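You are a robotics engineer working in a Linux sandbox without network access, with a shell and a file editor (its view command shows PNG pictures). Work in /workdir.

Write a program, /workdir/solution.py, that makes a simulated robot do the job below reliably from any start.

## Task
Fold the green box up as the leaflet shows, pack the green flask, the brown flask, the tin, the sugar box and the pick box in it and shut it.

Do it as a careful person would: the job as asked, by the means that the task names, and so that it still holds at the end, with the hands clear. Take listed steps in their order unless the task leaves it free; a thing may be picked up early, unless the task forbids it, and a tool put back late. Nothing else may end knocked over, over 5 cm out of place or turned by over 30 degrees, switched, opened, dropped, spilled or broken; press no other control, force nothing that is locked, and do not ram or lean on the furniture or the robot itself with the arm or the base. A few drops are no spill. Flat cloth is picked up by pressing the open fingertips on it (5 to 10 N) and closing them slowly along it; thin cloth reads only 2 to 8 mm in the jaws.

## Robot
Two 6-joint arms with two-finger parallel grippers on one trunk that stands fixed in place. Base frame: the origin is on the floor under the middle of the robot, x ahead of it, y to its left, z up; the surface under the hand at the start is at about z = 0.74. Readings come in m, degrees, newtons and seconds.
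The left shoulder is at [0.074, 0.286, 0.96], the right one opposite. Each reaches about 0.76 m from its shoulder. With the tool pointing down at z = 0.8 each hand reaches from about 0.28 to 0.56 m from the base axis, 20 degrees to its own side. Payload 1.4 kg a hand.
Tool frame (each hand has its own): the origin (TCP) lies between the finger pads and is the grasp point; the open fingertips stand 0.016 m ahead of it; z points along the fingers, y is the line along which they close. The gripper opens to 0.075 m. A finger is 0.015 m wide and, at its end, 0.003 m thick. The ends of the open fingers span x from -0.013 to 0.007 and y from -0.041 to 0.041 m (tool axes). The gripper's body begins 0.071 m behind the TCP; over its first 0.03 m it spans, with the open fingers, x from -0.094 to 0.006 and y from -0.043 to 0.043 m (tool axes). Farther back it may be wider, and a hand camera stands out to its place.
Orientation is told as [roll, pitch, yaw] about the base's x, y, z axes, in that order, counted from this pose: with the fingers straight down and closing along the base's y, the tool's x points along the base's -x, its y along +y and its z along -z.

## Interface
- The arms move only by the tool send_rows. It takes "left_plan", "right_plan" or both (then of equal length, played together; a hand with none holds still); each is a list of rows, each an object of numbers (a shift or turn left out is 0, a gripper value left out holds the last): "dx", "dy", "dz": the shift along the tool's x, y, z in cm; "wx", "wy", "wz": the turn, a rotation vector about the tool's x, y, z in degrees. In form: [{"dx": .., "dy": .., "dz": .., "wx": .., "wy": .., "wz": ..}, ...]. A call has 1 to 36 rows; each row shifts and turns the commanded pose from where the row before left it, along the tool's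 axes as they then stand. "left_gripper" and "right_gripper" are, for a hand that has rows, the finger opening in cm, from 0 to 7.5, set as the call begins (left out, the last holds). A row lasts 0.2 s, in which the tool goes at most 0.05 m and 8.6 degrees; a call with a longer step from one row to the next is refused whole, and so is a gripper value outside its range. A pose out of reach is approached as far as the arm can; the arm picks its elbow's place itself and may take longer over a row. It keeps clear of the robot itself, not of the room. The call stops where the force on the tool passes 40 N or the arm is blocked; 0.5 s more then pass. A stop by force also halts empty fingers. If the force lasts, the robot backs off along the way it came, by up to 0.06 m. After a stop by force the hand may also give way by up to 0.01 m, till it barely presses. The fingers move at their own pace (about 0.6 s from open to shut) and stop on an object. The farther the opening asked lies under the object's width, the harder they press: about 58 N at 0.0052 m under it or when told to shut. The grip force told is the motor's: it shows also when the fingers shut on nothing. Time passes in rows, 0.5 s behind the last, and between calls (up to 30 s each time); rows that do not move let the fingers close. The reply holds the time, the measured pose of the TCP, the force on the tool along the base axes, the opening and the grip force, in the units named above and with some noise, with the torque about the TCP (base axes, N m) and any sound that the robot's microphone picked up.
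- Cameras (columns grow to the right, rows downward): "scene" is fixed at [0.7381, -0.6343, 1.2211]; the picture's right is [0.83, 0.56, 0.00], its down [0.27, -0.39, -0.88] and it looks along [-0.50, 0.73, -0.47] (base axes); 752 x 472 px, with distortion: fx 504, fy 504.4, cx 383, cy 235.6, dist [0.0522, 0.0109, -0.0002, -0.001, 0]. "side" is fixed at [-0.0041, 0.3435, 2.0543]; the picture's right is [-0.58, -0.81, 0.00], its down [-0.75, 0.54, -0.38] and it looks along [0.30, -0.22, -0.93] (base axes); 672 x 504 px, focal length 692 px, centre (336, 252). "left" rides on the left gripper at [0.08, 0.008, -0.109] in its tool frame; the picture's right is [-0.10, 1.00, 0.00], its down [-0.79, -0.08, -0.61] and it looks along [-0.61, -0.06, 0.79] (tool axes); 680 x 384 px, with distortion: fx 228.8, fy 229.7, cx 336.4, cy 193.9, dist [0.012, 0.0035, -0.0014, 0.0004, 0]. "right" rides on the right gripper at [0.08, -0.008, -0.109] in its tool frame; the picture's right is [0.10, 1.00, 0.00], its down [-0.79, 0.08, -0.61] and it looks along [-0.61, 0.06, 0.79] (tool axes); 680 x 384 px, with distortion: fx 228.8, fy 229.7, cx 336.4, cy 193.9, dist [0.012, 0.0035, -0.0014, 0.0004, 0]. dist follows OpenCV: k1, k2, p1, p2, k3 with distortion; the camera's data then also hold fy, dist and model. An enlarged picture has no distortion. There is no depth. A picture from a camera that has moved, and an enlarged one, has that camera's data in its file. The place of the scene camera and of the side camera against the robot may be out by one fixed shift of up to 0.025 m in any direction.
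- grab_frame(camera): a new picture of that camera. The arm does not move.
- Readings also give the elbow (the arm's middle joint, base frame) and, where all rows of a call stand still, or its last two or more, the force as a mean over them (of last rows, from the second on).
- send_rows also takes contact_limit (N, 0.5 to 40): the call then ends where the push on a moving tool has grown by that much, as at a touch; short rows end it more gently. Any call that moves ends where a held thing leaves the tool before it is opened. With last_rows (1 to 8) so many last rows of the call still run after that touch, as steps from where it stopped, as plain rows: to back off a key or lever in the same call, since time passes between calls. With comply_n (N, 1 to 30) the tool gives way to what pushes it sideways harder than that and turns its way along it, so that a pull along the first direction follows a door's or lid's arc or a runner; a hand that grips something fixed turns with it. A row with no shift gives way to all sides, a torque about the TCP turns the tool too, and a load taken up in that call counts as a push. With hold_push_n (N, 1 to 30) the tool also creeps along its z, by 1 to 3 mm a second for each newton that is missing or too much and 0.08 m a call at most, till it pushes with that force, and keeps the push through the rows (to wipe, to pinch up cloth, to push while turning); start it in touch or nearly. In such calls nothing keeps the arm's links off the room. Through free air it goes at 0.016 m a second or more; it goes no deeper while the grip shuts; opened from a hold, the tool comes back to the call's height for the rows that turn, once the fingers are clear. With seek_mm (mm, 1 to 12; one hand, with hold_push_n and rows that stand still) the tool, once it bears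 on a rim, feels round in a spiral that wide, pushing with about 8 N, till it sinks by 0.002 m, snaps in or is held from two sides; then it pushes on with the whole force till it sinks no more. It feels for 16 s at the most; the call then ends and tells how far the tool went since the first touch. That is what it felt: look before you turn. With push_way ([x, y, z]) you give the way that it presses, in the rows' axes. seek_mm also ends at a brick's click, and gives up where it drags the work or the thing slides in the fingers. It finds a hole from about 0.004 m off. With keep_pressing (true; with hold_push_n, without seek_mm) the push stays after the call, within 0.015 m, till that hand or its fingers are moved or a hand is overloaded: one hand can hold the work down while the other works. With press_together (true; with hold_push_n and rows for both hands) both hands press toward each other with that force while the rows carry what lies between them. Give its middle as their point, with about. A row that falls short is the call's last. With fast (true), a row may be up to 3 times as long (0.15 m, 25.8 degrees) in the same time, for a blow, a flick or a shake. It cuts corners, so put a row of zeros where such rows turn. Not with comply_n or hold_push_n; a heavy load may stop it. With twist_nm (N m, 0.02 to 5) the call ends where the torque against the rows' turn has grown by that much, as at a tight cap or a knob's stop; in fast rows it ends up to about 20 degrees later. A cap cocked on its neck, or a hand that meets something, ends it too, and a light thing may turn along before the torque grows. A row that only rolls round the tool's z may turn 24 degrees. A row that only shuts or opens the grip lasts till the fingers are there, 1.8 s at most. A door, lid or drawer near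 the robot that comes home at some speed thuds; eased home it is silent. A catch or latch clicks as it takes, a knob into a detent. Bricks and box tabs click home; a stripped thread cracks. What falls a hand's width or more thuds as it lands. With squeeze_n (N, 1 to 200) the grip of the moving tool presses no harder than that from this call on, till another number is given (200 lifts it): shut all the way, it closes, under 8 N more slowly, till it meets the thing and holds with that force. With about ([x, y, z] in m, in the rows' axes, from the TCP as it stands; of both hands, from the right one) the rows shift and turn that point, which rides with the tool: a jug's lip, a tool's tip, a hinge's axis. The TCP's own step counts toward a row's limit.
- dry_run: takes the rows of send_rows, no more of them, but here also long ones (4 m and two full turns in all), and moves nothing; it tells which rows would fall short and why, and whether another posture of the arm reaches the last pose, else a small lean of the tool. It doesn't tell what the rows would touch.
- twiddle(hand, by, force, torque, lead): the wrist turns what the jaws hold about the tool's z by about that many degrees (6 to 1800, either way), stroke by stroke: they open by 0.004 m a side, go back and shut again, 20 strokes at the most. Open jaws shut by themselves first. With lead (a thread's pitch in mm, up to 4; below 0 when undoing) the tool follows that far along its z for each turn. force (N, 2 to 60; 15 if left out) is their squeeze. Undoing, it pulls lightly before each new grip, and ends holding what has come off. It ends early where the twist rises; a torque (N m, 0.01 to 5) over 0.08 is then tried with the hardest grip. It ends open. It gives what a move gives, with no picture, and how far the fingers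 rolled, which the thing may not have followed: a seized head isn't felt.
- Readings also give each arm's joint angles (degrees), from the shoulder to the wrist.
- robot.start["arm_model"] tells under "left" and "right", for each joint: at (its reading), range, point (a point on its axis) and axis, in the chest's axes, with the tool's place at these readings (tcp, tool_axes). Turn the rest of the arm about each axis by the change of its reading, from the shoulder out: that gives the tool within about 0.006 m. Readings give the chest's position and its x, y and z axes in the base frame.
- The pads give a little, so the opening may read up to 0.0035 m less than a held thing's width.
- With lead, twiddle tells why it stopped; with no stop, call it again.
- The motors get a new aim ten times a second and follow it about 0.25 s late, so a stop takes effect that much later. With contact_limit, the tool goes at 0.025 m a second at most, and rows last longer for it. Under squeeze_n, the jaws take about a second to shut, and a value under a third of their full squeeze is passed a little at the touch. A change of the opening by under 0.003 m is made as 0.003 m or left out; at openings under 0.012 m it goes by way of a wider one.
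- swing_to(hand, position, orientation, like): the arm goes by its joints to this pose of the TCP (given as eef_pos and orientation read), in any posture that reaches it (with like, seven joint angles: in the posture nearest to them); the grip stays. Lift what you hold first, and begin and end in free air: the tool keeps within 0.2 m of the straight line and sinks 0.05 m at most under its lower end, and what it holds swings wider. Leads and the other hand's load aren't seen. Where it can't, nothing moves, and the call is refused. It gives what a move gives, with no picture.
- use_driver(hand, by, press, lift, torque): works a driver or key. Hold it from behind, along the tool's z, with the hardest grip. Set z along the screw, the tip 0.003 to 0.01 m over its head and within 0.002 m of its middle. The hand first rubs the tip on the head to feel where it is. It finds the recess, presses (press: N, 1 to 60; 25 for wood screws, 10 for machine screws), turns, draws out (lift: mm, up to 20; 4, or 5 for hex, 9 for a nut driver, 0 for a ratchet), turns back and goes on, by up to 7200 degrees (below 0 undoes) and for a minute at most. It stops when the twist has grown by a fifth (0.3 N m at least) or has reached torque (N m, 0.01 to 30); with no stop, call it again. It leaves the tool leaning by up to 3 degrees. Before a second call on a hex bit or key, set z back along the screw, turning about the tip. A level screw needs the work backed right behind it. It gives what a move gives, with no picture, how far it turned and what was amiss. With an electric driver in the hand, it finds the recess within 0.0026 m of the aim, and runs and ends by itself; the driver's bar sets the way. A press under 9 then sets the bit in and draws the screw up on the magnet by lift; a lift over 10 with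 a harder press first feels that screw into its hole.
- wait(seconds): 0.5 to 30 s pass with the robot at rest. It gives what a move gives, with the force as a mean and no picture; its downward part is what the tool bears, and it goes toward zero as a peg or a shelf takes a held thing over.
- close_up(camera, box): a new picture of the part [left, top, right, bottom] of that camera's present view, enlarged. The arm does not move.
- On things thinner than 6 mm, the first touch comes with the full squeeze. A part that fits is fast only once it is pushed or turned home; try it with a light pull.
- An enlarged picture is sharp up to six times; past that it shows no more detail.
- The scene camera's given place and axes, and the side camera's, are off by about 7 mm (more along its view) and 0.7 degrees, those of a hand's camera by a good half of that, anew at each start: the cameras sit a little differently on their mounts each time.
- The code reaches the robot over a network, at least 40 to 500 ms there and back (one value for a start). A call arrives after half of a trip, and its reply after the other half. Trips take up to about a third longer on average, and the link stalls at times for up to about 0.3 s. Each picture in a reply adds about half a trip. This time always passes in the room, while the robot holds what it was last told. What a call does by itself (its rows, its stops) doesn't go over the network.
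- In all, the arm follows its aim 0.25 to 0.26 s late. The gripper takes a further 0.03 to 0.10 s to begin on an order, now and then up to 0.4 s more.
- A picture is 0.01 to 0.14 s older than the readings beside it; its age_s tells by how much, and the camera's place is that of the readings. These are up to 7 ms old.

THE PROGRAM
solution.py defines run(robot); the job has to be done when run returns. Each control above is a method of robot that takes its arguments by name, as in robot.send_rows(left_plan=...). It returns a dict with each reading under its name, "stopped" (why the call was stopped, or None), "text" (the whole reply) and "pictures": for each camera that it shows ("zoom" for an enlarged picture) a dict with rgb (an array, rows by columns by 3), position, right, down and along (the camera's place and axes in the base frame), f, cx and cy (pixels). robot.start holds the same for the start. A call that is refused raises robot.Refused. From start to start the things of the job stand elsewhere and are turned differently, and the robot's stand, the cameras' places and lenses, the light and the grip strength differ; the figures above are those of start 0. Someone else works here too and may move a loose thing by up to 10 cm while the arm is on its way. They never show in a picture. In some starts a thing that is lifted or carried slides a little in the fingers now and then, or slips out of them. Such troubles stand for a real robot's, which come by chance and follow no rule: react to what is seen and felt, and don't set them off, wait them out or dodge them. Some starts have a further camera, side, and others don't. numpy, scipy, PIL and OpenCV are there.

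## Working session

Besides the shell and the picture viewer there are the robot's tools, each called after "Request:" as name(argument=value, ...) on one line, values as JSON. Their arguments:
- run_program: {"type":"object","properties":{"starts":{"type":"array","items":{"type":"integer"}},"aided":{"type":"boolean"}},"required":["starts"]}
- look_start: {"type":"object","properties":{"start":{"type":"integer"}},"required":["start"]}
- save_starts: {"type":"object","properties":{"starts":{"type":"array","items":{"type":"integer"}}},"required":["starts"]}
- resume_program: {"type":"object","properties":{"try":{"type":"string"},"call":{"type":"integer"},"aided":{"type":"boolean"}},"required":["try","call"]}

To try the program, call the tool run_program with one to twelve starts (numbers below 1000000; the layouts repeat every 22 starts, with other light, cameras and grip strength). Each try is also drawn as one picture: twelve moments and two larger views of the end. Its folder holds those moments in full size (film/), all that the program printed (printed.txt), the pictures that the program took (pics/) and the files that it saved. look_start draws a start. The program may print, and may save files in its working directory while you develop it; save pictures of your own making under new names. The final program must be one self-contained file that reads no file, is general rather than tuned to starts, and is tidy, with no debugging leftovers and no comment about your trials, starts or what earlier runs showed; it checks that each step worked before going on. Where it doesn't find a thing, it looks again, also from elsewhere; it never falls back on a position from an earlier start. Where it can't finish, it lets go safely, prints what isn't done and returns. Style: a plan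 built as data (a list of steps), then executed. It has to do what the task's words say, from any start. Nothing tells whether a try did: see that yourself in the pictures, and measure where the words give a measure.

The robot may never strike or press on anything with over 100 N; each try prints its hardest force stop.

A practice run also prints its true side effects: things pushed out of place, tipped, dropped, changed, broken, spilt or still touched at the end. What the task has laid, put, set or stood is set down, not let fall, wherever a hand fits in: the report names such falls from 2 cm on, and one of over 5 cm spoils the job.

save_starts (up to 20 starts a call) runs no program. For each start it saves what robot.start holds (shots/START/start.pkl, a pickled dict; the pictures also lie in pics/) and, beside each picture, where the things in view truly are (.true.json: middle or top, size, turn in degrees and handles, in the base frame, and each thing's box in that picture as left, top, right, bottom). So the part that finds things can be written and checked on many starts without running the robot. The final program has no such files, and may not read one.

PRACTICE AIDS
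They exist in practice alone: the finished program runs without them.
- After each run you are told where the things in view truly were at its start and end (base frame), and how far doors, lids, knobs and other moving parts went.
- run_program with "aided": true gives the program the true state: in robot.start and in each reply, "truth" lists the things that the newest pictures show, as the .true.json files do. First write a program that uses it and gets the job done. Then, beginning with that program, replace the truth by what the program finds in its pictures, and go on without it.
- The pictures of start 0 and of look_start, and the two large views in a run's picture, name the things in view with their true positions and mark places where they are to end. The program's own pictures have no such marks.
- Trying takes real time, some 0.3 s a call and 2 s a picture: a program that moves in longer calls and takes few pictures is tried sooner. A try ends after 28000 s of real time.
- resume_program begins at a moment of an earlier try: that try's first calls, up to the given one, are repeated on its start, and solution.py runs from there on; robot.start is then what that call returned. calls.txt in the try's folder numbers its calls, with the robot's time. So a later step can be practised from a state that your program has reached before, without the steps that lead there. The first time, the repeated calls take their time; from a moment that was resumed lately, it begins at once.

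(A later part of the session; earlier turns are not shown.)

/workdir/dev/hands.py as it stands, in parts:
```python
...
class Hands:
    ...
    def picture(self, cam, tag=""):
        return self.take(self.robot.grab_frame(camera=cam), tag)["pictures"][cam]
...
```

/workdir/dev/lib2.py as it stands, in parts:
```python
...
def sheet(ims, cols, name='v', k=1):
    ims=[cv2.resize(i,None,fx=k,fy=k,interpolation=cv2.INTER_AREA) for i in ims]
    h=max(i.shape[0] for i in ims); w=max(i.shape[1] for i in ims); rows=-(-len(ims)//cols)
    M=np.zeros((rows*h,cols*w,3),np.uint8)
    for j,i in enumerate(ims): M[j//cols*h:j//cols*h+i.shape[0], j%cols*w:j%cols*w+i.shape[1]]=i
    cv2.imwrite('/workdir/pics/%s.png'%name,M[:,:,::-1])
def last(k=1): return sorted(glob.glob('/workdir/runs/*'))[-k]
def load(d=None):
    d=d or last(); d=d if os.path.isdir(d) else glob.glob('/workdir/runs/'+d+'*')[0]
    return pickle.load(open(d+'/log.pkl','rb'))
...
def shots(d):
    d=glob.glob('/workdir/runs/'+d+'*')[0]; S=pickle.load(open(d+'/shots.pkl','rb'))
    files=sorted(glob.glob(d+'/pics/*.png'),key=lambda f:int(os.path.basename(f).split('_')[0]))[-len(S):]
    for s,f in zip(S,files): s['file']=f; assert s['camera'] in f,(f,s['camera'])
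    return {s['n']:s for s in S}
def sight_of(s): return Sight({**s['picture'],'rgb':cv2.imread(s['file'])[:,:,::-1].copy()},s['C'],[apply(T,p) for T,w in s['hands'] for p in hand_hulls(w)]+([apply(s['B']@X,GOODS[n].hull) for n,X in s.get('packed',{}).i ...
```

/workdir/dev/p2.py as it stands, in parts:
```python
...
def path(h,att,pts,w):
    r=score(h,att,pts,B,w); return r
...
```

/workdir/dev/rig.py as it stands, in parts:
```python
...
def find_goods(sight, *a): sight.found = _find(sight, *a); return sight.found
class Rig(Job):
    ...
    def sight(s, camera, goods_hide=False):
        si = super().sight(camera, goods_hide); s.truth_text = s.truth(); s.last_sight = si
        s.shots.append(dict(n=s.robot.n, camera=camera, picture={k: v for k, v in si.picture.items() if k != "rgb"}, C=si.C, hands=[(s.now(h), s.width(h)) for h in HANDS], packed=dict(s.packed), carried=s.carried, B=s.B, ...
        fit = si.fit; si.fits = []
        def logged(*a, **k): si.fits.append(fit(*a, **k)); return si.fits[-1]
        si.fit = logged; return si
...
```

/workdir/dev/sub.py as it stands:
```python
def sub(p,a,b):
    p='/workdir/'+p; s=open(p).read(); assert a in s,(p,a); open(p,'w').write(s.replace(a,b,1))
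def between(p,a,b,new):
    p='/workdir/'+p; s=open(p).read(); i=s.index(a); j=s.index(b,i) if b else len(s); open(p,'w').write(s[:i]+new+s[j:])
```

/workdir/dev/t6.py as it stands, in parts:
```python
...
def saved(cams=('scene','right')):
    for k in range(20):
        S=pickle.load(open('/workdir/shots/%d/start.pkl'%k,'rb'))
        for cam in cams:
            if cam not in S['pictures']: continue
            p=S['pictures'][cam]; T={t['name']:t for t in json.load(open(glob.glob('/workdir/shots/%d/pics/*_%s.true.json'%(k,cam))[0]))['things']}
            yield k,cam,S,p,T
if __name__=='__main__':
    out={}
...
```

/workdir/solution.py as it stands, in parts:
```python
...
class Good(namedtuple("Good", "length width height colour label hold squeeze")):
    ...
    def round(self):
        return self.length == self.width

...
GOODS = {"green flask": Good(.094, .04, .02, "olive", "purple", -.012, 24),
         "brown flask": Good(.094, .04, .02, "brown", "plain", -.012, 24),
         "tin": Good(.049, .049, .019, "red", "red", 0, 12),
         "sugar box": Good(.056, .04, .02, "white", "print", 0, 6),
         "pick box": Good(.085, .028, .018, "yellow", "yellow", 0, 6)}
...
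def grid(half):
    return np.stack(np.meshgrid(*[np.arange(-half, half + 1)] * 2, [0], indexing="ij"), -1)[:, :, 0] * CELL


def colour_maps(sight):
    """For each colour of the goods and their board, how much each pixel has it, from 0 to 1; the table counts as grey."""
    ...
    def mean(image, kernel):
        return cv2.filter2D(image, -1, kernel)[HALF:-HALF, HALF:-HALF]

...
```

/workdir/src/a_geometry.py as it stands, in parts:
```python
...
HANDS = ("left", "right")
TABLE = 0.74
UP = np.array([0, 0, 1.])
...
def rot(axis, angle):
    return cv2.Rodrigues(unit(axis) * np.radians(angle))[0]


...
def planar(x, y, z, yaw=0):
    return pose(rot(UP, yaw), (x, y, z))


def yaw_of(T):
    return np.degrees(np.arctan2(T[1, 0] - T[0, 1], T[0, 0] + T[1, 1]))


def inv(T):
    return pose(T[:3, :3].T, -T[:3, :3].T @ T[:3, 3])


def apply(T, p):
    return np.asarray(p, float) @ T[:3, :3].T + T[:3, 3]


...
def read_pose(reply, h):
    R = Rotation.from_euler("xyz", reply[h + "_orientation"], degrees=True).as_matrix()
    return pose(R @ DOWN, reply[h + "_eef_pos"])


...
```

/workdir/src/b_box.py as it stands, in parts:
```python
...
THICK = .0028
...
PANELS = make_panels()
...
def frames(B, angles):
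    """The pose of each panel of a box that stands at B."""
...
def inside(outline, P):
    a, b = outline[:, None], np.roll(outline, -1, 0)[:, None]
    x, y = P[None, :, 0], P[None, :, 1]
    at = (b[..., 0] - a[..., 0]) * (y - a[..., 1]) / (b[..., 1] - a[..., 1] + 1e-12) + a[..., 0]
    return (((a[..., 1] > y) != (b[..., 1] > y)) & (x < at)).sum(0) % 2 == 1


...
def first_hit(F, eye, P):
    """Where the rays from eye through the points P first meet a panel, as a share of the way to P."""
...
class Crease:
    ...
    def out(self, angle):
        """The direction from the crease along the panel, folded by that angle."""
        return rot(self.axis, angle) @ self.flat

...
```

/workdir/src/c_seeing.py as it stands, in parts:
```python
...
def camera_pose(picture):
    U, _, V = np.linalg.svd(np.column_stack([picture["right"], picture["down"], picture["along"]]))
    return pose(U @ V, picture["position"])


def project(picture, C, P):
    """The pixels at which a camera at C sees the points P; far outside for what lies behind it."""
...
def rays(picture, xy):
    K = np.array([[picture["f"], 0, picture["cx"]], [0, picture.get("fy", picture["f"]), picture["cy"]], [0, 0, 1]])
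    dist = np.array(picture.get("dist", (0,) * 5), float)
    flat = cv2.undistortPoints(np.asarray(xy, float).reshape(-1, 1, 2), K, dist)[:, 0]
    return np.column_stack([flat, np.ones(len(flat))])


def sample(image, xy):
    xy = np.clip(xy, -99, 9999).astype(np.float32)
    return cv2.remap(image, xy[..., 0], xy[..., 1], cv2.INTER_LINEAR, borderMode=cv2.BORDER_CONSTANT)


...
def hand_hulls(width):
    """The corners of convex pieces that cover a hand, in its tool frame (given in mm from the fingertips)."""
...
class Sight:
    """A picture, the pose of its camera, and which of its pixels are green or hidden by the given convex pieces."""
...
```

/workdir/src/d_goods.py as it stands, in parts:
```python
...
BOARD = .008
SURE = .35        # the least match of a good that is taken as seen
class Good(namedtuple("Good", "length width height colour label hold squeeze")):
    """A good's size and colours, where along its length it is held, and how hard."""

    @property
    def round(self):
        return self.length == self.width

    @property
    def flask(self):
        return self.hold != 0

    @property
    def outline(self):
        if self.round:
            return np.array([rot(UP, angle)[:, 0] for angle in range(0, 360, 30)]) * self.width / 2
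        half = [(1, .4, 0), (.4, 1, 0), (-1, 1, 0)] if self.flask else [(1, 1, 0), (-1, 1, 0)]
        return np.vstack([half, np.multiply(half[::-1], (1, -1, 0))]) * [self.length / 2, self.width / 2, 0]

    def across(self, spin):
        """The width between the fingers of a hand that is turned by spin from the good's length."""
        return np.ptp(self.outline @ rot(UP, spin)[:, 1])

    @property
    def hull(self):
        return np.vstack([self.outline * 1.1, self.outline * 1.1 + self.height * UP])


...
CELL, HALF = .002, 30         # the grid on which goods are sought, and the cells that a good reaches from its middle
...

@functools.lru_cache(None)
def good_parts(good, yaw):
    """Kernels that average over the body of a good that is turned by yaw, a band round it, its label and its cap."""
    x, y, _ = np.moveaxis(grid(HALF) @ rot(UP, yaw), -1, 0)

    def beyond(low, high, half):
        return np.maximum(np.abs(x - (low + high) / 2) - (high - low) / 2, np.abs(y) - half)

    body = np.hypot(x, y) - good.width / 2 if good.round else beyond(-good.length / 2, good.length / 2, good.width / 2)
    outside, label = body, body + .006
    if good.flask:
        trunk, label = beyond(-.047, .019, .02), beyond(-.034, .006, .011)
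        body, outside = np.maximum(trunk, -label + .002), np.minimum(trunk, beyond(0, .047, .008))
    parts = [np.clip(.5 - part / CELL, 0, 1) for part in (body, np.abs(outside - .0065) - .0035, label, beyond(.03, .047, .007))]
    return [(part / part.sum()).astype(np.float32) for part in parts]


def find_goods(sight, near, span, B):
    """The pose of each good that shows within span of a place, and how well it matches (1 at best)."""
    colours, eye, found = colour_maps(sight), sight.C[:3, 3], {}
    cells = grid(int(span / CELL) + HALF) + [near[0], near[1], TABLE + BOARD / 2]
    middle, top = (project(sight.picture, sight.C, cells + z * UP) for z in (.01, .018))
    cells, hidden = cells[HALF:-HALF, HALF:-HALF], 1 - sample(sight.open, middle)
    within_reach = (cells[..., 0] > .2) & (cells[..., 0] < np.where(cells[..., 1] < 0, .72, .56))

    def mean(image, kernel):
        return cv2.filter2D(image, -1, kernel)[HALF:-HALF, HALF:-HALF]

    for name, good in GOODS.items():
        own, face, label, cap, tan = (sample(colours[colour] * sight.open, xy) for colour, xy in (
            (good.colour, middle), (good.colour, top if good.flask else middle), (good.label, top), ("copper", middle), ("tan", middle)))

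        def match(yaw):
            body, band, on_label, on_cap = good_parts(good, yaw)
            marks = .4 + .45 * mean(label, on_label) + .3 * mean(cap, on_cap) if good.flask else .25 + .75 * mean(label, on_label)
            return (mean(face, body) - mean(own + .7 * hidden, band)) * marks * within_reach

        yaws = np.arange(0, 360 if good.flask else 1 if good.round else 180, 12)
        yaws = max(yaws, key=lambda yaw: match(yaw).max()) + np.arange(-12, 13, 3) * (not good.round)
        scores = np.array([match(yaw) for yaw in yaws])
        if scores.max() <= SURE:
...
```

View /workdir/pics/v.png

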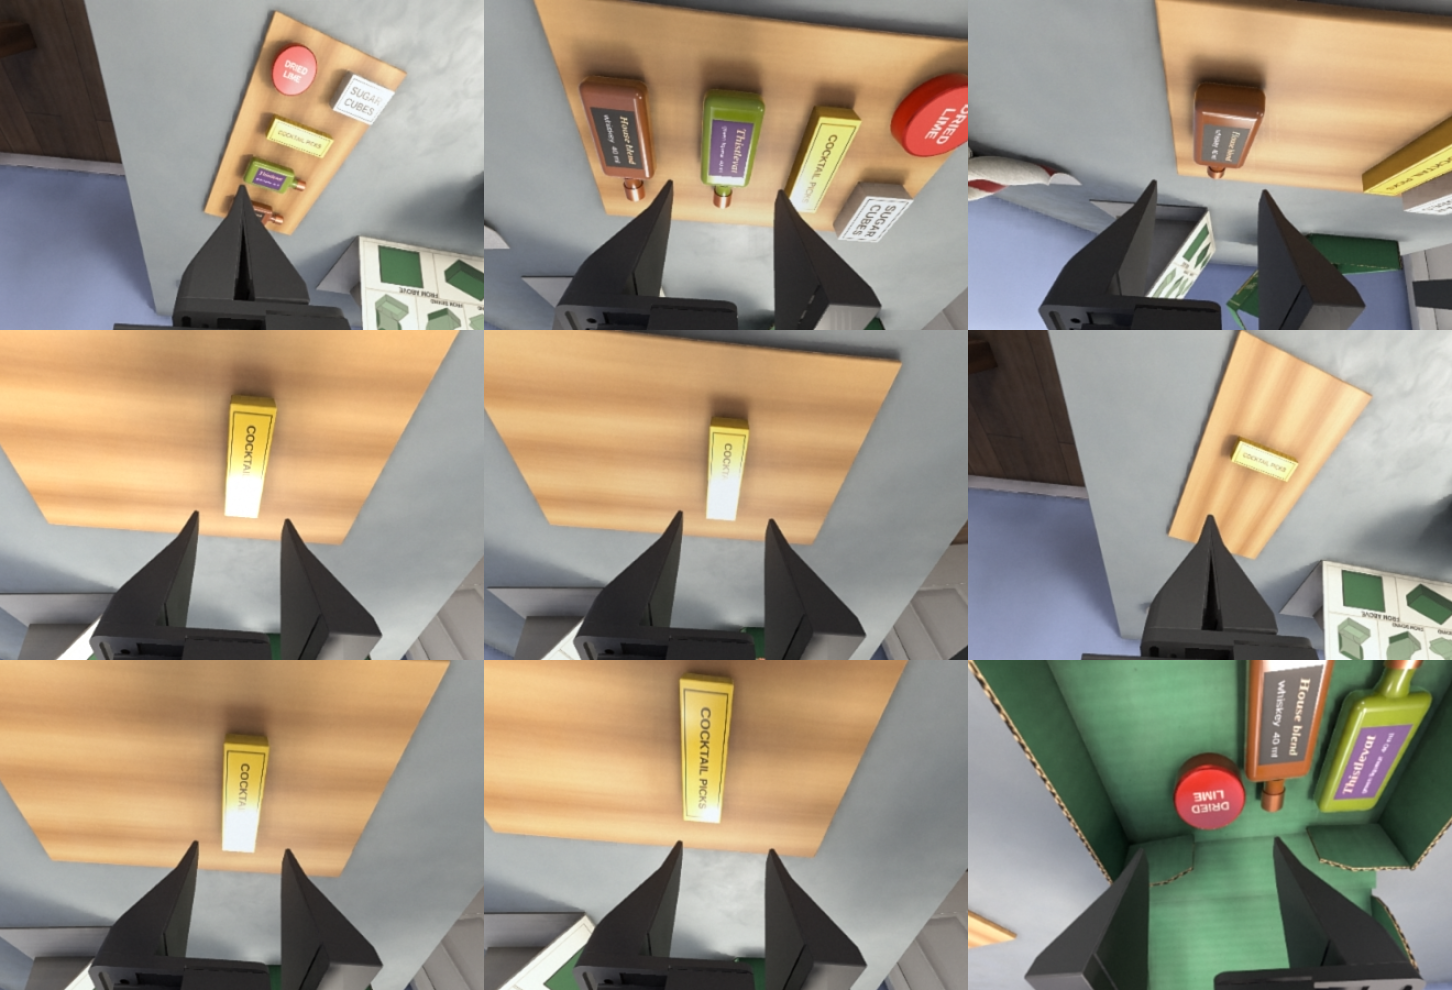

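```bash
cd /workdir && export OMP_NUM_THREADS=1 && sed -n 1,25p dev/t6.py; cat > dev/t12.py <<'E'
"""Goods detector against the truth, on the logged shots of the given runs and the saved starts: t12.py RUNS"""
from lib2 import *
import lib2, inspect
def runs(rs):
    for r in rs:
        for d in sorted(glob.glob('/workdir/runs/'+r+'*')):
            if not os.path.exists(d+'/shots.pkl'): continue
            seen=set()
            for n,s in shots(os.path.basename(d)).items():
                if s['camera']=='scene' or not('near' in s or 'good' in s) or s['off'] is None: continue
                T={}
                for name,t in s['tG'].items():
                    Y=s['off']@planar(*t['centre'],t['yaw']); Y[2,3]=t['centre'][2]-GOODS[name].height/2; T[name]=Y
                key=(tuple(np.round(s['C'][:3,3]/.02)),tuple(np.round(np.ravel([Y[:2,3] for Y in T.values()])/.02)))
                if key in seen or 'good' in s and s['good'] not in T: continue
                seen.add(key)
                yield os.path.basename(d).replace('_start','s')+':%d'%n,s,T,s['near'] if 'near' in s else T[s['good']][:2,3]+[.02,-.01],s.get('span',.12)
def saved():
    for d in sorted(glob.glob('/workdir/shots/*')):
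        S=pickle.load(open(d+'/start.pkl','rb')); p=S['pictures']['right']; C=camera_pose(p); T={}
        things={t['name']:t for t in json.load(open(glob.glob(d+'/pics/*right.true.json')[0]))['things']}
        for n,g in GOODS.items():
            t=things.get(n)
            if not t or 'box' not in t: continue
            X=planar(*t['centre'][:2],.748,t['yaw']); sq=np.array([(x*g.length/2,y*g.width/2,z*g.height) for x in(-1,1) for y in(-1,1) for z in(0,1)])
            xy=project(p,C,apply(X,sq)); e=np.reshape(t['box'],(2,2)).mean(0)-(xy.min(0)+xy.max(0))/2
            r=C[:3,:3]@rays(p,project(p,C,X[:3,3]+.01*UP)+e)[0]; X[:2,3]=(C[:3,3]+r*(.758-C[2,3])/r[2])[:2]; T[n]=X
        yield 's'+os.path.basename(d),dict(saved=(p,C,[apply(read_pose(S,h),q) for h in HANDS for q in hand_hulls(.075)]),B=planar(.4,.5,.74)),T,(.45,-.25),.28
def one(c):
    tag,s,T,near,span=c; si=Sight(*s['saved']) if 'saved' in s else sight_of(s); t0=time.time()
    F=find_goods(si,near,span,s['B']); t0=time.time()-t0; out=[]
    for n,g in GOODS.items():
        Y=T.get(n); vis=0; e=None
        if Y is not None and np.abs(Y[:2,3]-near[:2]).max()<span-.012 and Y[2,3]<.752:
            P=apply(Y,np.vstack([g.outline*k for k in(0,.5,1)])+g.height*UP); vis=np.mean((sample(si.open,project(si.picture,si.C,P)[None])[0]>.5)&(first_hit(frames(s['B'],s.get('angles',{})),si.C[:3,3],P)>1))
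        if n in F and Y is not None:
            X=F[n][0]; turn=360 if g.flask else 1 if g.round else 180; H=(g.hold*1.17,0,0)
            e=np.r_[apply(inv(Y),apply(X,H))-H]*1000; e=np.r_[e,(yaw_of(inv(Y)@X)+turn/2)%turn-turn/2]
        out.append((tag,n,vis,F[n][1] if n in F else 0,e,t0))
    return out
if __name__=='__main__':
    from multiprocessing import Pool
    cs=list(runs(sys.argv[1:]))+list(saved()); R=sum(Pool(2).map(one,cs),[]); bad=[]
    for n in GOODS:
        r=[x for x in R if x[1]==n]; v=[x for x in r if x[2]>.9]; ok=[x for x in v if x[4] is not None and np.hypot(*x[4][:2])<20]
        false=[x for x in r if x[3] and (x[4] is None or np.hypot(*x[4][:2])>=20)]; miss=[x for x in v if not x[3]]
        E=np.array([x[4] for x in ok]); flip=[x for x in ok if abs(x[4][3])>90]; E[:,3]=(E[:,3]+90)%180-90
        print('%-12s'%n,len(v),'true',np.sort([x[3] for x in ok])[[0,1,2,len(ok)//10,len(ok)//2]].round(2),'rms',np.sqrt((E**2).mean(0)).round(1),'miss',*[x[0] for x in miss],'| false',*['%s=%.2f'%(x[0],x[3]) for x in false],'| flip',*[x[0] for x in flip],'| off',*['%s=%.0f,%.0f,%.0f'%(x[0],*e[[0,1,3]]) for x,e in zip(ok,E) if np.abs(e[[0,1,3]]).max()>12.5])
    print(len(cs),'cases, t %.2f'%np.mean([x[5] for x in R]))
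E
cd dev && time python t12.py 078 079 080
```

```text
exec(open('/workdir/dev/lib2.py').read())
def balanced(rgb):
    f = cv2.GaussianBlur(rgb.astype(np.float32), (0, 0), .6) + 1
    grey = f[(f.min(2) > .8 * f.max(2)) & (f.max(2) > 70) & (f.max(2) < 245)]
    return f/np.median(grey,0), f
def saved(cams=('scene','right')):
    for k in range(20):
        S=pickle.load(open('/workdir/shots/%d/start.pkl'%k,'rb'))
        for cam in cams:
            if cam not in S['pictures']: continue
            p=S['pictures'][cam]; T={t['name']:t for t in json.load(open(glob.glob('/workdir/shots/%d/pics/*_%s.true.json'%(k,cam))[0]))['things']}
            yield k,cam,S,p,T
if __name__=='__main__':
    out={}
    for k,cam,S,p,T in saved():
        si=Sight(p,camera_pose(p),[apply(read_pose(S,h),q) for h in HANDS for q in hand_hulls(.075)]); b,f=balanced(p['rgb']); hsv=cv2.cvtColor(b.astype(np.float32),cv2.COLOR_RGB2HSV)
        for n,g in GOODS.items():
            t=T.get(n)
            if not t or 'box' not in t: continue
            X=planar(*t['centre'][:2],.748,t['yaw']); sq=np.array([(x*g.length/2,y*g.width/2,z*g.height) for x in(-1,1) for y in(-1,1) for z in(0,1)])
            xy=project(p,si.C,apply(X,sq)); d=np.reshape(t['box'],(2,2)).mean(0)-(xy.min(0)+xy.max(0))/2
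            if (sample(si.open,(xy+d)[None])<1).any(): continue
            parts={n:[(x,y,g.height) for x in np.linspace(-.35,.35,6)*g.length for y in np.linspace(-.3,.3,4)*g.width],'tan':[(x,y*(g.width/2+.012),0) for x in(-.01,0,.01) for y in(-1,1)] if n=='pick box' else []}
            if g.label: parts={n:[(x,y*.0165,.017) for x in np.linspace(-.04,.012,8) for y in(-1,1)]+[(x,y,.018) for x in(-.042,.014) for y in(-.008,0,.008)], n+' label':[(x,y,.02) for x in np.linspace(-.028,.002,5) for y in(-.007,0,.007)], 'cap':[(x,0,.016) for x in(.036,.04,.043)]}
            for c,P in parts.items():
green flask  86 true [0.5  0.52 0.52 0.58 0.73] rms [3.  3.1 0.2 1.1] miss | false 079s4:432=0.77 | flip | off
brown flask  81 true [0.36 0.5  0.51 0.63 0.77] rms [3.6 2.8 1.1 1.5] miss 079s4:548 | false 080s1:653=0.39 | flip 080s1:498 080s1:527 | off
tin          72 true [0.37 0.44 0.45 0.6  0.9 ] rms [3.8 4.8 1.  0.3] miss 080s2:517 080s2:520 080s2:580 080s2:660 080s8:588 | false 078s5:397=0.46 s6=0.62 | flip | off 078s4:416=-10,17,-0
sugar box    58 true [0.46 0.48 0.59 0.65 0.84] rms [4.7 4.1 1.1 2. ] miss | false 080s1:636=0.50 080s1:638=0.64 080s1:644=0.64 080s1:663=0.57 080s2:517=0.51 080s2:520=0.72 080s2:580=0.72 080s2:660=0.72 | flip | off s18=14,-13,2
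pick box     58 true [0.37 0.38 0.4  0.57 0.94] rms [4.6 3.8 0.1 1.8] miss 080s1:638 080s1:644 080s1:663 080s2:382 080s3:537 | false 079s4:557=0.41 080s2:428=0.42 s2=0.35 | flip | off
194 cases, t 1.68
real	3m11.680s
user	5m25.966s
sys	0m1.537s
```

```bash
cd /workdir && export OMP_NUM_THREADS=1 && cat > /tmp/a.py <<'E'
exec(open('/workdir/dev/lib2.py').read())
ims=[]
for r,n,name in (('080_start2',517,'tin'),('080_start2',520,'tin'),('080_start8',588,'tin'),('080_start2',382,'pick box'),('080_start3',537,'pick box'),('080_start1',644,'pick box'),('079_start4',548,'brown flask'),('078_start4',416,'tin')):
    s=shots(r)[n]; si=sight_of(s); t=s['tG'][name]; Y=s['off']@planar(*t['centre'],t['yaw']); c=colour_maps(si)
    P=grid(30)+Y[:3,3]+.008*UP; xy=project(si.picture,si.C,P)
    rgb=sample(si.picture['rgb'],xy); print(r,n,rgb[30,30],rgb[24,30],rgb[30,36],np.round(Y[:3,3],3))
    g=GOODS[name]
    ims+=[rgb]+[np.dstack([sample(c[k].astype(np.float32),xy)*255]*3).astype(np.uint8) for k in (g.colour,'white')]
sheet([cv2.resize(i,None,fx=3,fy=3) for i in ims],6)
E
python /tmp/a.py
```

```text
080_start2 517 [248 240 242] [245 230 232] [245 229 230] [0.419 0.222 0.752]
080_start2 520 [255 255 255] [255 255 255] [254 255 255] [0.419 0.222 0.752]
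080_start8 588 [255 251 246] [255 169 160] [255 250 241] [0.389 0.236 0.752]
080_start2 382 [222 211 174] [224 215 178] [222 211 169] [ 0.452 -0.186  0.757]
080_start3 537 [216 217 220] [149 124 102] [221 220 225] [ 0.492 -0.19   0.757]
080_start1 644 [236 242 242] [230 230 216] [235 241 245] [ 0.461 -0.178  0.757]
079_start4 548 [98 51 28] [122  63  28] [34 29 23] [0.376 0.142 0.76 ]
078_start4 416 [232 160 150] [237 161 151] [211  82  73] [ 0.438 -0.314  0.757]
```

View /workdir/pics/v.png

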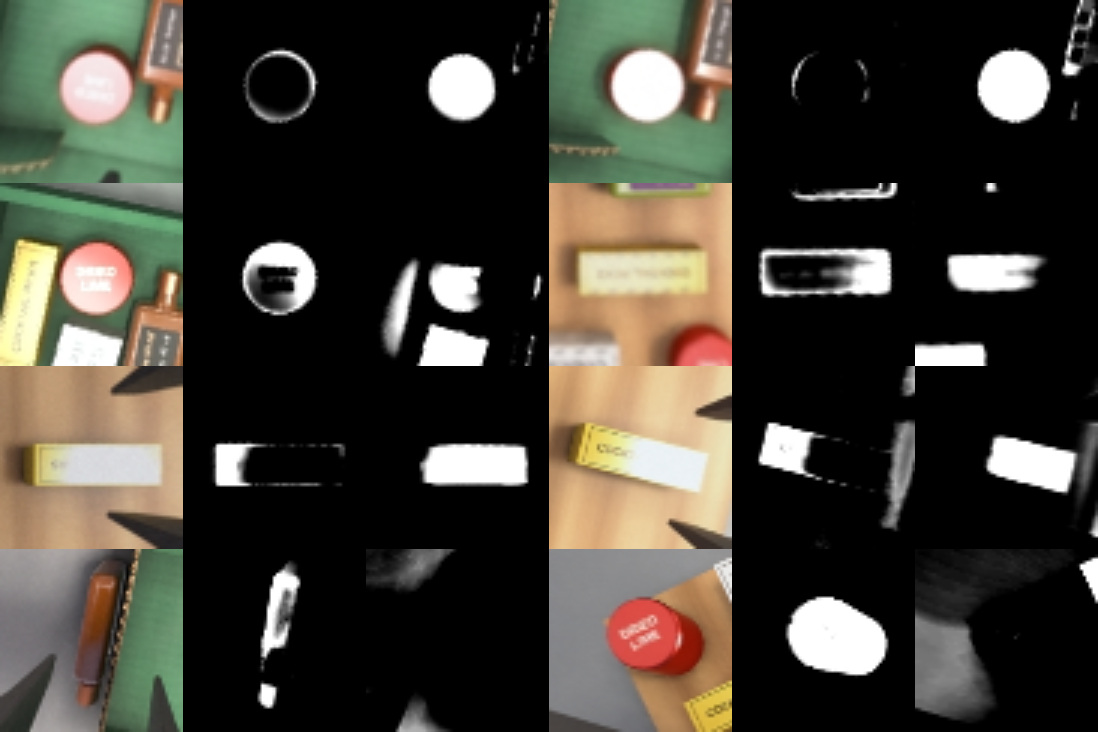

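```bash
cd /workdir && export OMP_NUM_THREADS=1 && cp -r src /tmp/src_080 && cat > /tmp/a.py <<'E'
import sys; sys.path.insert(0,'/workdir/dev')
from sub import *
between('src/d_goods.py','@functools.lru_cache(None)',None,'''@functools.lru_cache(None)
def good_parts(good, yaw):
    """Kernels that average over the body of a good that is turned by yaw, a band round it, its label and its cap."""
    x, y, _ = np.moveaxis(grid(HALF) @ rot(UP, yaw), -1, 0)

    def beyond(low, high, half):
        return np.maximum(np.abs(x - (low + high) / 2) - (high - low) / 2, np.abs(y) - half)

    def kernel(distance):
        part = np.clip(.5 - distance / CELL, 0, 1).astype(np.float32)
        return part / part.sum()

    body = np.hypot(x, y) - good.width / 2 if good.round else beyond(-good.length / 2, good.length / 2, good.width / 2)
    outside, label, cap = body, body + .006 if good.label == "print" else body - .002, beyond(.03, .047, .007)
    if good.flask:
        trunk, label = beyond(-.047, .019, .02), beyond(-.034, .006, .011)
        body, outside = np.maximum(trunk, -label + .002), np.minimum(trunk, beyond(0, .047, .008))
    beside = np.maximum(beyond(.03, .047, .02), .011 - np.abs(y))
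    return kernel(body), kernel(np.abs(outside - .0065) - .0035), kernel(label), kernel(cap) - kernel(beside)


def find_goods(sight, near, span, B):
    """The pose of each good that shows within span of a place, and how well it matches (1 at best).

    Glare may whiten any of them, so white counts for each one's colour, and the best match takes its place first.
    """
    colours, eye, found = colour_maps(sight), sight.C[:3, 3], {}
    cells = grid(int(span / CELL) + HALF) + [near[0], near[1], TABLE + BOARD / 2]
    middle, top = ({name: sample(image * sight.open, xy) for name, image in {**colours, "any": 1}.items()}
                   for xy in (project(sight.picture, sight.C, cells + z * UP) for z in (.01, .018)))
    cells = cells[HALF:-HALF, HALF:-HALF]
    free = (cells[..., 0] > .2) & (cells[..., 0] < np.where(cells[..., 1] < 0, .72, .56))

    def mean(image, kernel):
        return cv2.filter2D(image, -1, kernel)[HALF:-HALF, HALF:-HALF]

    def match(good, yaw):
        body, band, on_label, on_cap = good_parts(good, yaw)
        own, face = (np.minimum(1, maps[good.colour] + maps["white"] * (good.colour != "white")) for maps in (middle, top))
        label = mean(top[good.label], on_label)
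        if good.flask:
            marks = .45 + .45 * label + .3 * mean(middle["copper"], on_cap)
            own = middle[good.colour]
        else:
            marks, face = .25 + .75 * label if good.label == "print" else np.minimum(1, .55 + 4 * label), own
        return (mean(face, body) - mean(own + .7 * (1 - middle["any"]), band)) * marks

    coarse = {name: np.array([match(good, yaw) for yaw in range(0, good.period, 12)]) for name, good in GOODS.items()}
    while coarse:
        name = max(coarse, key=lambda name: (coarse[name] * free).max())
        good = GOODS[name]
        yaws = 12 * (coarse.pop(name) * free).max((1, 2)).argmax() + np.arange(-12, 13, 3) * (not good.round)
        scores = np.array([match(good, yaw) for yaw in yaws]) * free
        if scores.max() <= SURE:
            break
        best = np.argwhere(scores > scores.max() - .03)
        k, i, j = best[np.abs(best - np.unravel_index(scores.argmax(), scores.shape))[:, 1:].max(1) < 5].T
        seen = planar(*cells[i, j].mean(0), yaws[k].mean())
        free &= outside(good.outline, apply(inv(seen), cells)) > .006
        ray = seen[:3, 3] + .01 * UP - eye
        base = TABLE + BOARD * (mean(middle["tan"], good_parts(good, yaws[k[0]])[1])[i, j].mean() > .2)
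        if inside(PANELS["base"].outline, apply(inv(B), [eye + ray]))[0]:
            base = TABLE + THICK
        at = eye + ray * (base + good.height / 2 - eye[2]) / ray[2]
        found[name] = planar(at[0], at[1], base, yaws[k].mean()), scores.max()
    return found
''')
sub('src/d_goods.py','''    @property
    def outline(self):''','''    @property
    def period(self):
        """The least turn after which it looks the same."""
        return 360 if self.flask else 1 if self.round else 180

    @property
    def outline(self):''')
E
python /tmp/a.py; cd dev && time python t12.py 078 079 080
```

```text
green flask  86 true [0.49 0.52 0.52 0.65 0.79] rms [2.9 3.1 0.2 1.1] miss | false 078s4:451=0.41 078s4:463=0.42 078s4:493=0.35 079s4:415=0.37 079s4:432=0.82 079s4:555=0.38 079s4:557=0.52 080s1:527=0.55 080s1:651=0.44 080s1:661=0.44 080s1:663=0.36 080s2:455=0.36 080s3:444=0.39 080s3:475=0.40 080s6:471=0.42 s1=0.45 s10=0.49 s13=0.41 s15=0.41 s16=0.46 s17=0.47 s3=0.53 s7=0.54 s8=0.48 s9=0.42 | flip s12 | off
brown flask  81 true [0.58 0.61 0.62 0.73 0.83] rms [3.  2.8 0.2 1.2] miss 079s4:548 | false 078s10:420=0.68 078s10:448=0.67 078s10:466=0.52 078s10:478=0.60 078s10:496=0.61 078s10:508=0.65 078s10:538=0.75 078s4:429=0.77 078s4:431=0.64 078s4:451=0.82 078s4:482=0.44 078s4:493=0.81 078s4:513=0.89 078s4:524=0.50 078s4:554=0.80 079s4:415=0.72 079s4:417=0.55 079s4:432=0.53 079s4:496=0.69 079s4:551=0.77 079s4:553=0.55 079s4:555=0.72 079s4:557=0.96 079s4:559=0.64 079s4:563=0.55 079s4:565=0.61 079s4:567=0.59 079s4:580=0.76 079s4:591=0.57 080s1:496=0.60 080s1:498=0.97 080s1:509=0.48 080s1:527=0.98 080s1:559=0.50 080s1:590=0.60 080s1:602=0.50 080s1:618=0.75 080s1:636=0.83 080s1:638=0.88 080s1:642=0.61 080s1:644=0.87 080s1:647=0.68 080s1:649=0.60 080s1:651=0.90 080s1:653=0.56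 080s1:661=0.90 080s1:663=0.90 080s1:687=0.63 080s2:382=0.84 080s2:399=0.44 080s2:401=0.61 080s2:412=0.50 080s2:470=0.66 080s2:490=0.74 080s2:502=0.37 080s3:409=0.82 080s3:423=0.43 080s3:475=0.63 080s3:506=0.58 080s3:518=0.47 080s3:537=0.77 080s3:541=0.78 080s3:543=0.53 080s3:556=0.77 080s6:430=0.77 080s6:432=0.97 080s6:444=0.66 080s6:459=0.76 080s6:486=0.44 080s6:499=0.48 080s6:514=0.56 080s6:527=0.53 080s6:542=0.81 080s6:554=0.63 080s8:432=0.87 080s8:447=0.54 080s8:465=0.85 080s8:508=0.49 080s8:520=0.35 080s8:537=0.48 080s8:549=0.49 080s8:575=0.79 s0=0.88 s1=0.95 s10=0.90 s11=0.69 s12=0.86 s13=0.84 s15=0.87 s16=0.90 s17=0.85 s18=0.77 s2=0.87 s3=0.99 s4=0.73 s5=0.89 s6=0.89 s7=1.01 s8=0.93 s9=0.88 | flip | off
tin          72 true [0.6  0.61 0.66 0.73 0.95] rms [3.6 4.5 0.4 0.3] miss 080s2:520 080s2:580 080s2:660 | false 078s5:397=0.46 | flip | off
sugar box    58 true [0.46 0.48 0.59 0.65 0.85] rms [4.8 4.  1.1 2. ] miss 078s4:513 080s2:490 | false 080s2:520=0.72 080s2:580=0.72 080s2:660=0.72 | flip | off s18=14,-13,2
pick box     58 true [0.63 0.73 0.75 0.82 0.96] rms [4.8 3.7 0.1 1.2] miss | false 078s10:466=0.38 079s4:496=0.42 080s2:428=0.52 080s3:506=0.55 080s8:537=0.36 s12=0.48 s18=0.40 s19=0.56 s2=0.47 s8=0.45 | flip | off s3=-17,7,-1
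194 cases, t 1.60
real	3m4.125s
user	5m8.569s
sys	0m1.472s
```

```bash
cd /workdir && export OMP_NUM_THREADS=1 && cat > /tmp/a.py <<'E'
import sys; sys.path.insert(0,'/workdir/dev')
from sub import *
between('src/d_goods.py','        own, face = (np.minimum','    coarse = {','''        own, label = middle[good.colour], mean(top[good.label], on_label)
        if good.flask:
            face, marks = top[good.colour], .45 + .45 * label + .3 * mean(middle["copper"], on_cap)
        elif good.colour == "white":
            face, marks = own, .25 + .75 * label
        else:
            face = own = np.minimum(1, own + middle["white"])
            marks = np.minimum(1, .55 + 4 * label)
        return (mean(face, body) - mean(own + .7 * (1 - middle["any"]), band)) * marks

''')
sub('src/d_goods.py','Glare may whiten any of them, so white counts for each one\'s colour, and the best match takes its place first.','Glare may whiten the tin and the pick box, so white counts for their colour too. The best match takes\n    its place first, and those that are wanted have a start on the others.')
sub('src/d_goods.py','def find_goods(sight, near, span, B):','def find_goods(sight, near, span, B, wanted=()):')
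sub('src/d_goods.py','name = max(coarse, key=lambda name: (coarse[name] * free).max())','name = max(coarse, key=lambda name: (coarse[name] * free).max() + .2 * (name in wanted))')
sub('src/d_goods.py','''        if scores.max() <= SURE:
            break''','''        if scores.max() <= SURE:
            continue''')
E
python /tmp/a.py; cat > /tmp/b.py <<'E'
import sys; sys.path.insert(0,'/workdir/dev')
from t12 import *
want=sys.argv[1].split(','); name=sys.argv[2]; ims=[]
for c in list(runs(sorted({w[:3] for w in want if ':' in w})))+list(saved()):
    tag,s,T,near,span=c
    if tag in want:
        si=Sight(*s['saved']) if 'saved' in s else sight_of(s); F=find_goods(si,near,span,s['B'],(name,)); im=si.picture['rgb'].copy()
        for n,(X,sc) in F.items(): cv2.polylines(im,[np.round(project(si.picture,si.C,apply(X,GOODS[n].outline+.018*UP))).astype(np.int32)],True,(0,0,255) if n==name else (255,0,255))
        print(tag,{n[0]:round(float(v[1]),2) for n,v in F.items()})
        x,y=np.clip(project(si.picture,si.C,F[name][0][:3,3]),(140,100),(540,284)).astype(int) if name in F else (340,150); ims.append(im[y-100:y+100,x-140:x+140])
sheet(ims,4,k=1.2)
E
python /tmp/b.py 078s10:466,079s4:496,080s2:428,080s3:506,080s8:537,s12,s18,s19,s2,s8,s3 "pick box"; cp pics/v.png pics/w.png;  python /tmp/b.py 080s2:520,080s2:580,080s2:660,078s5:397,s6 tin
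```

```text
078s10:466 {'s': 0.85, 't': 0.79, 'p': 0.38}
079s4:496 {'p': 0.42, 'b': 0.61}
080s2:428 {'p': 0.52, 'b': 0.61}
080s3:506 {'s': 0.87, 'p': 0.55}
080s8:537 {'s': 0.84, 'p': 0.36}
s12 {'p': 0.48, 'b': 0.51, 'g': 0.48}
s18 {'s': 0.79, 'p': 0.4}
s19 {'b': 0.89, 's': 0.77, 'p': 0.56, 'g': 0.64}
s2 {'p': 0.47, 'b': 0.55, 'g': 0.52}
s3 {'p': 0.75, 't': 0.61, 'b': 0.55, 'g': 0.47}
s8 {'s': 0.79, 't': 0.67, 'p': 0.45}
078s5:397 {'t': 0.46, 'g': 0.66, 'p': 0.63, 'b': 0.61}
080s2:520 {'t': 0.62, 'b': 0.72}
080s2:580 {'t': 0.59, 'b': 0.75}
080s2:660 {'t': 0.64, 'b': 0.73}
s6 {'t': 0.6, 'p': 0.73, 'b': 0.6, 'g': 0.52}
```

View /workdir/pics/w.png

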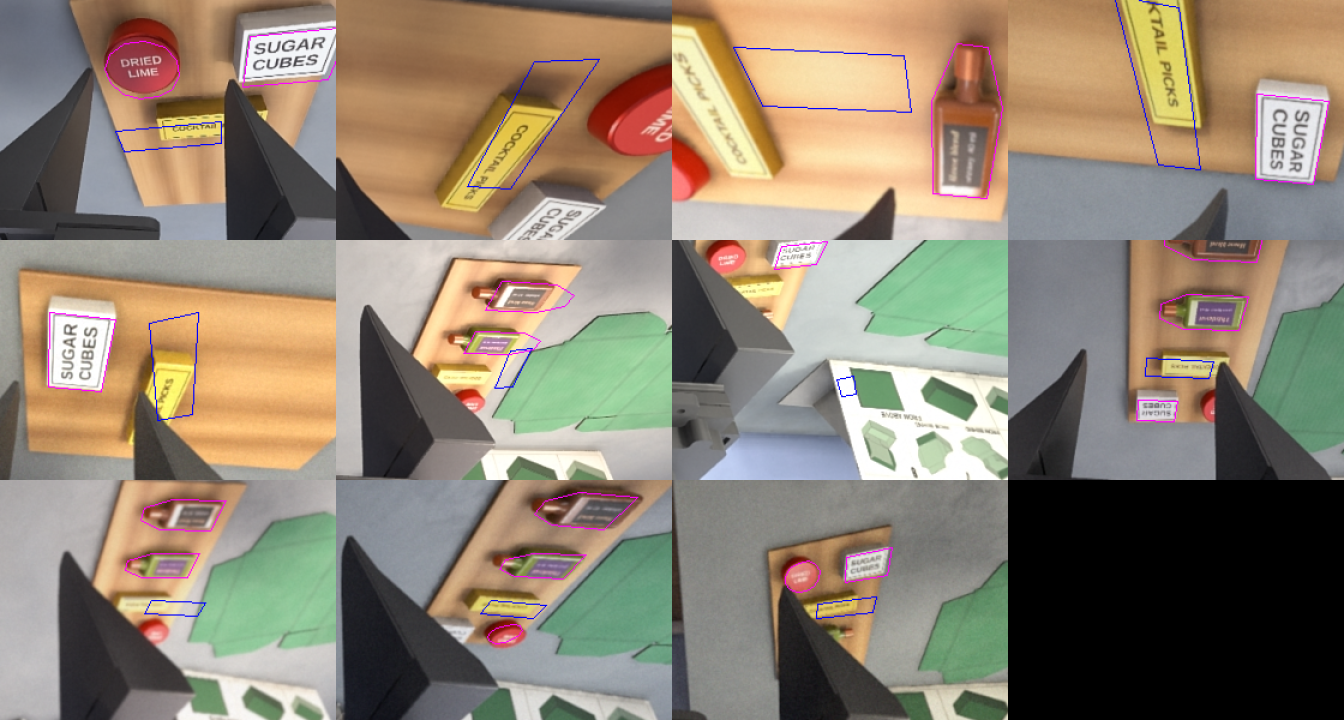

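```bash
cd /workdir && awk '$1>=395 && $1<=474' runs/080_start2/trace.txt | cut -c1-190
```

```text
395 survey L 189 138 223 e 2 -3 2 F -0 1 -1 w20/0 box -3 1 -0   
396 survey L -1 31 212 e -1 1 2 F 0 -0 -1 w0/43 box -3 1 -0   
397 survey LOOK n214 s0.93 c0.93 k1 B 396 258 79 box -1 -2 -0  
398 hover R -365 -57 64 e 1 0 -2 F -0 0 1 w64/0 box -1 -2 -0   
399 spot SPOT right g52(-30 -3 z0 y179) p80(-5 5 z0 y-0)
400 hover R -392 -62 73 e -1 0 -0 F 0 -0 -0 w64/0 box -1 -2 -0   
401 spot SPOT right g61(1 1 z0 y0) b57(-31 -1 z0 y-179) p82(-7 5 z0 y1)
401 take_up GRASP right green flask [-408.  -64.    7.] yaw 176 open 64 gap 16 [ 0.14 -0.01 -0.99]
402 take_up R -396 -65 40 e 0 -1 1 F 0 -0 -1 w64/0 box -1 -2 -0   
403 take_up R -396 -64 14 e 0 0 0 F 0 -0 -1 w64/0 box -1 -2 -0   
404 take_up R -396 -65 14 e 1 -1 -0 F -0 0 -0 w39/21 box -1 -2 -0   
405 carry R -213 -17 54 e -0 2 0 F 0 -0 -0 w39/22 box -1 -2 -0   
406 lay R -215 -16 31 e -2 3 -2 F -0 -0 2 w39/22 box -1 -2 -0   
407 settle R -215 -19 33 e -1 0 -1 F 0 0 1 w39/22 box -1 -2 -0   
408 lay R -214 -19 5 e -1 -0 -1 F -0 0 -1 w39/22 box -1 -2 -0   
409 lay R -210 -24 80 e 4 -5 5 F 0 0 -3 w46/0 box -1 -2 -0   
410 park R -560 -42 207 e -0 3 -2 F 0 -0 1 w46/0 box -1 -2 -0   
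411 hover L -215 -17 65 e -1 2 -0 F 0 -0 1 w64/0 box -1 -2 -0   
412 spot SPOT left g75(-0 5 z0 y1)
412 take_up GRASP left green flask [-216.   -8.   -1.] yaw 101 open 64 gap 43 [ 0.03 -0.14 -0.99]
413 take_up L -216 -19 30 e -2 1 -1 F 0 -0 1 w64/0 box -1 -2 -0   
414 take_up L -214 -17 4 e -0 3 -2 F 0 -0 1 w64/0 box -1 -2 -0   
415 take_up L -215 -19 4 e -1 1 -2 F 0 -0 1 w40/22 box -1 -2 -0   
416 carry L 67 -8 86 e 2 3 -0 F -0 -0 2 w40/21 box -1 -2 -0   
417 pack LOOK n61 s0.73 c0.96 k1 B 399 259 78 box -3 1 0  
418 carry L 67 -10 87 e 2 1 1 F -0 -0 1 w40/22 box -3 1 0   
419 lay L 66 -8 38 e 1 3 -1 F -0 -0 0 w40/21 box -3 1 0   
420 settle L 65 -12 38 e -0 -1 -1 F -0 0 1 w40/22 box -3 1 0   
421 lay L 63 -10 9 e -2 1 -2 F 0 -0 -1 w40/21 box -3 1 0   
422 lay L 65 -18 85 e -0 -7 4 F 0 0 -2 w47/0 box -3 1 0   
423 survey L 64 -17 225 e -0 -6 4 F 0 0 -2 w47/0 box -3 1 0   
424 survey L -1 31 210 e -1 1 0 F 0 -0 0 w0/42 box -3 1 0   
425 survey LOOK n212 s0.93 c0.87 k1 B 396 258 78 box -1 -2 0  
426 spot SPOT left g72(-2 1 z0 y0)
426 mark CK 19
426 run STEP 19 pack the brown flask
427 hover R -436 1 75 e -1 -2 1 F 0 0 0 w64/0 box -1 -2 0   
428 spot SPOT right b65(3 1 z0 y1) p42(71 13 z0 y84)
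428 take_up GRASP right brown flask [-450.   -1.    7.] yaw -168 open 64 gap 18 [ 0.14  0.03 -0.99]
429 take_up R -439 2 40 e -1 1 2 F 0 -0 -2 w64/0 box -1 -2 0   
430 take_up R -438 1 14 e 0 -1 0 F 0 -0 -1 w64/0 box -1 -2 0   
431 take_up R -438 1 13 e 1 -1 -1 F -0 0 1 w0/43 box -1 -2 0   
432 back_off L 1 27 210 e -2 0 0 F 0 0 1 w20/0 box -1 -2 0   
433 park L 189 138 198 e 1 2 -1 F -0 -0 1 w20/0 box -1 -2 0   
434 anchor L 190 138 198 e 1 2 -1 F -0 -0 1 w20/0 box -1 -2 0   
435 back_off R -438 -0 64 e 0 -2 1 F -0 0 1 w20/0 box -1 -2 0   
436 park R -559 -48 211 e 1 0 2 F -0 -0 -1 w20/0 box -1 -2 0   
437 anchor R -558 -49 209 e 1 -1 0 F -0 -0 -0 w20/0 box -1 -2 0   
438 survey L 192 136 223 e 3 -1 2 F -1 0 -1 w20/0 box -1 -2 0   
439 survey L -3 30 211 e -3 0 1 F 0 -0 -0 w0/43 box -1 -2 0   
440 survey LOOK n218 s0.95 c0.92 k1 B 396 257 78 box -1 -2 0  
441 hover R -438 3 73 e 0 1 -0 F -0 -0 0 w64/0 box -1 -2 0   
442 spot SPOT right b54(-31 5 z0 y177)
443 hover R -422 -97 75 e 2 -0 1 F -0 -0 -0 w64/0 box -1 -2 0   
444 spot SPOT right b94(1 -0 z0 y-0) t73(-4 -1 z-0 y-0) s41(-10 7 z0 y-17) p47(-12 1 z0 y1)
444 take_up GRASP right brown flask [-444.  -98.    7.] yaw -166 open 56 gap 2 [-0.14 -0.03 -0.99]
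445 take_up R -431 -95 38 e 1 0 -0 F -0 -0 -0 w56/0 box -1 -2 0   
446 take_up R -431 -93 14 e 1 2 0 F -0 0 1 w56/0 box -1 -2 0   
447 take_up R -431 -94 13 e 1 1 -1 F -1 0 2 w39/22 box -1 -2 0   
448 carry R -218 7 52 e -0 3 -2 F -0 -0 2 w39/21 box -1 -2 0   
449 lay R -219 8 32 e -1 3 -2 F -0 -0 1 w39/22 box -1 -2 0   
450 settle R -217 3 33 e 1 -1 -1 F -0 0 1 w39/22 box -1 -2 0   
451 lay R -219 6 5 e -1 2 -1 F -1 -0 1 w39/21 box -1 -2 0   
452 lay R -213 2 79 e 5 -3 4 F -0 0 -2 w46/0 box -1 -2 0   
453 park R -560 -45 208 e -1 2 -1 F 0 -0 1 w46/0 box -1 -2 0   
454 hover L -221 8 65 e -2 2 -0 F 0 -0 1 w64/0 box -1 -2 0   
455 spot SPOT left b94(-3 -3 z0 y1)
455 take_up GRASP left brown flask [-218.   -8.   -1.] yaw -78 open 64 gap 50 [ 0.03 -0.14 -0.99]
456 take_up L -221 8 30 e -1 3 -1 F 0 -0 1 w64/0 box -1 -2 0   
457 settle L -221 4 29 e -1 -1 -2 F 0 0 1 w64/0 box -1 -2 0   
458 take_up L -220 5 6 e 0 1 1 F 0 -0 1 w64/0 box -1 -2 0   
459 take_up L -220 5 6 e 0 1 0 F 0 0 1 w39/21 box -1 -2 0   
460 carry L -174 -8 88 e -190 -21 1 F - w16/0 box -1 -2 0   stopped in row 8 (left hand): the held thing left the tool; the commanded pose is now the measured one
461 back_off L -175 -10 140 e -1 -2 3 F -0 0 -1 w36/0 box -1 -2 0   
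462 park L 187 142 198 e -2 5 -1 F 0 -0 2 w36/0 box -1 -2 0   
463 anchor L 188 140 197 e -1 3 -1 F -0 -0 2 w36/0 box -1 -2 0   
464 back_off R -560 -46 206 e 0 -0 0 F -0 -0 -0 w66/0 box -1 -2 0   
465 anchor R -560 -46 206 e 0 -0 0 F -0 -0 -0 w66/0 box -1 -2 0   
466 survey L 193 135 227 e 4 -1 5 F -1 1 -3 w36/0 box -1 -2 0   
467 survey L -2 33 210 e -2 3 -0 F 0 -0 1 w0/43 box -1 -2 0   
468 survey LOOK n213 s0.93 c0.92 k1 B 394 258 79 box -1 -4 -0  
469 hover L -175 -7 66 e -0 2 0 F -0 -0 1 w64/0 box -1 -4 -0   
470 spot SPOT left b61(-1 -3 z0 y0)
471 hover L -221 11 65 e -1 4 -1 F 0 -0 1 w64/0 box -1 -4 -0   
472 spot SPOT left b90(-2 -2 z0 y-0)
472 take_up GRASP left brown flask [-222.   -6.   -1.] yaw -92 open 64 gap 58 [-0.   -0.14 -0.99]
473 take_up L -223 8 31 e -1 2 1 F 0 -0 1 w64/0 box -1 -4 -0   
474 settle L -221 7 28 e 1 1 -3 F 0 0 1 w64/0 box -1 -4 -0   
```

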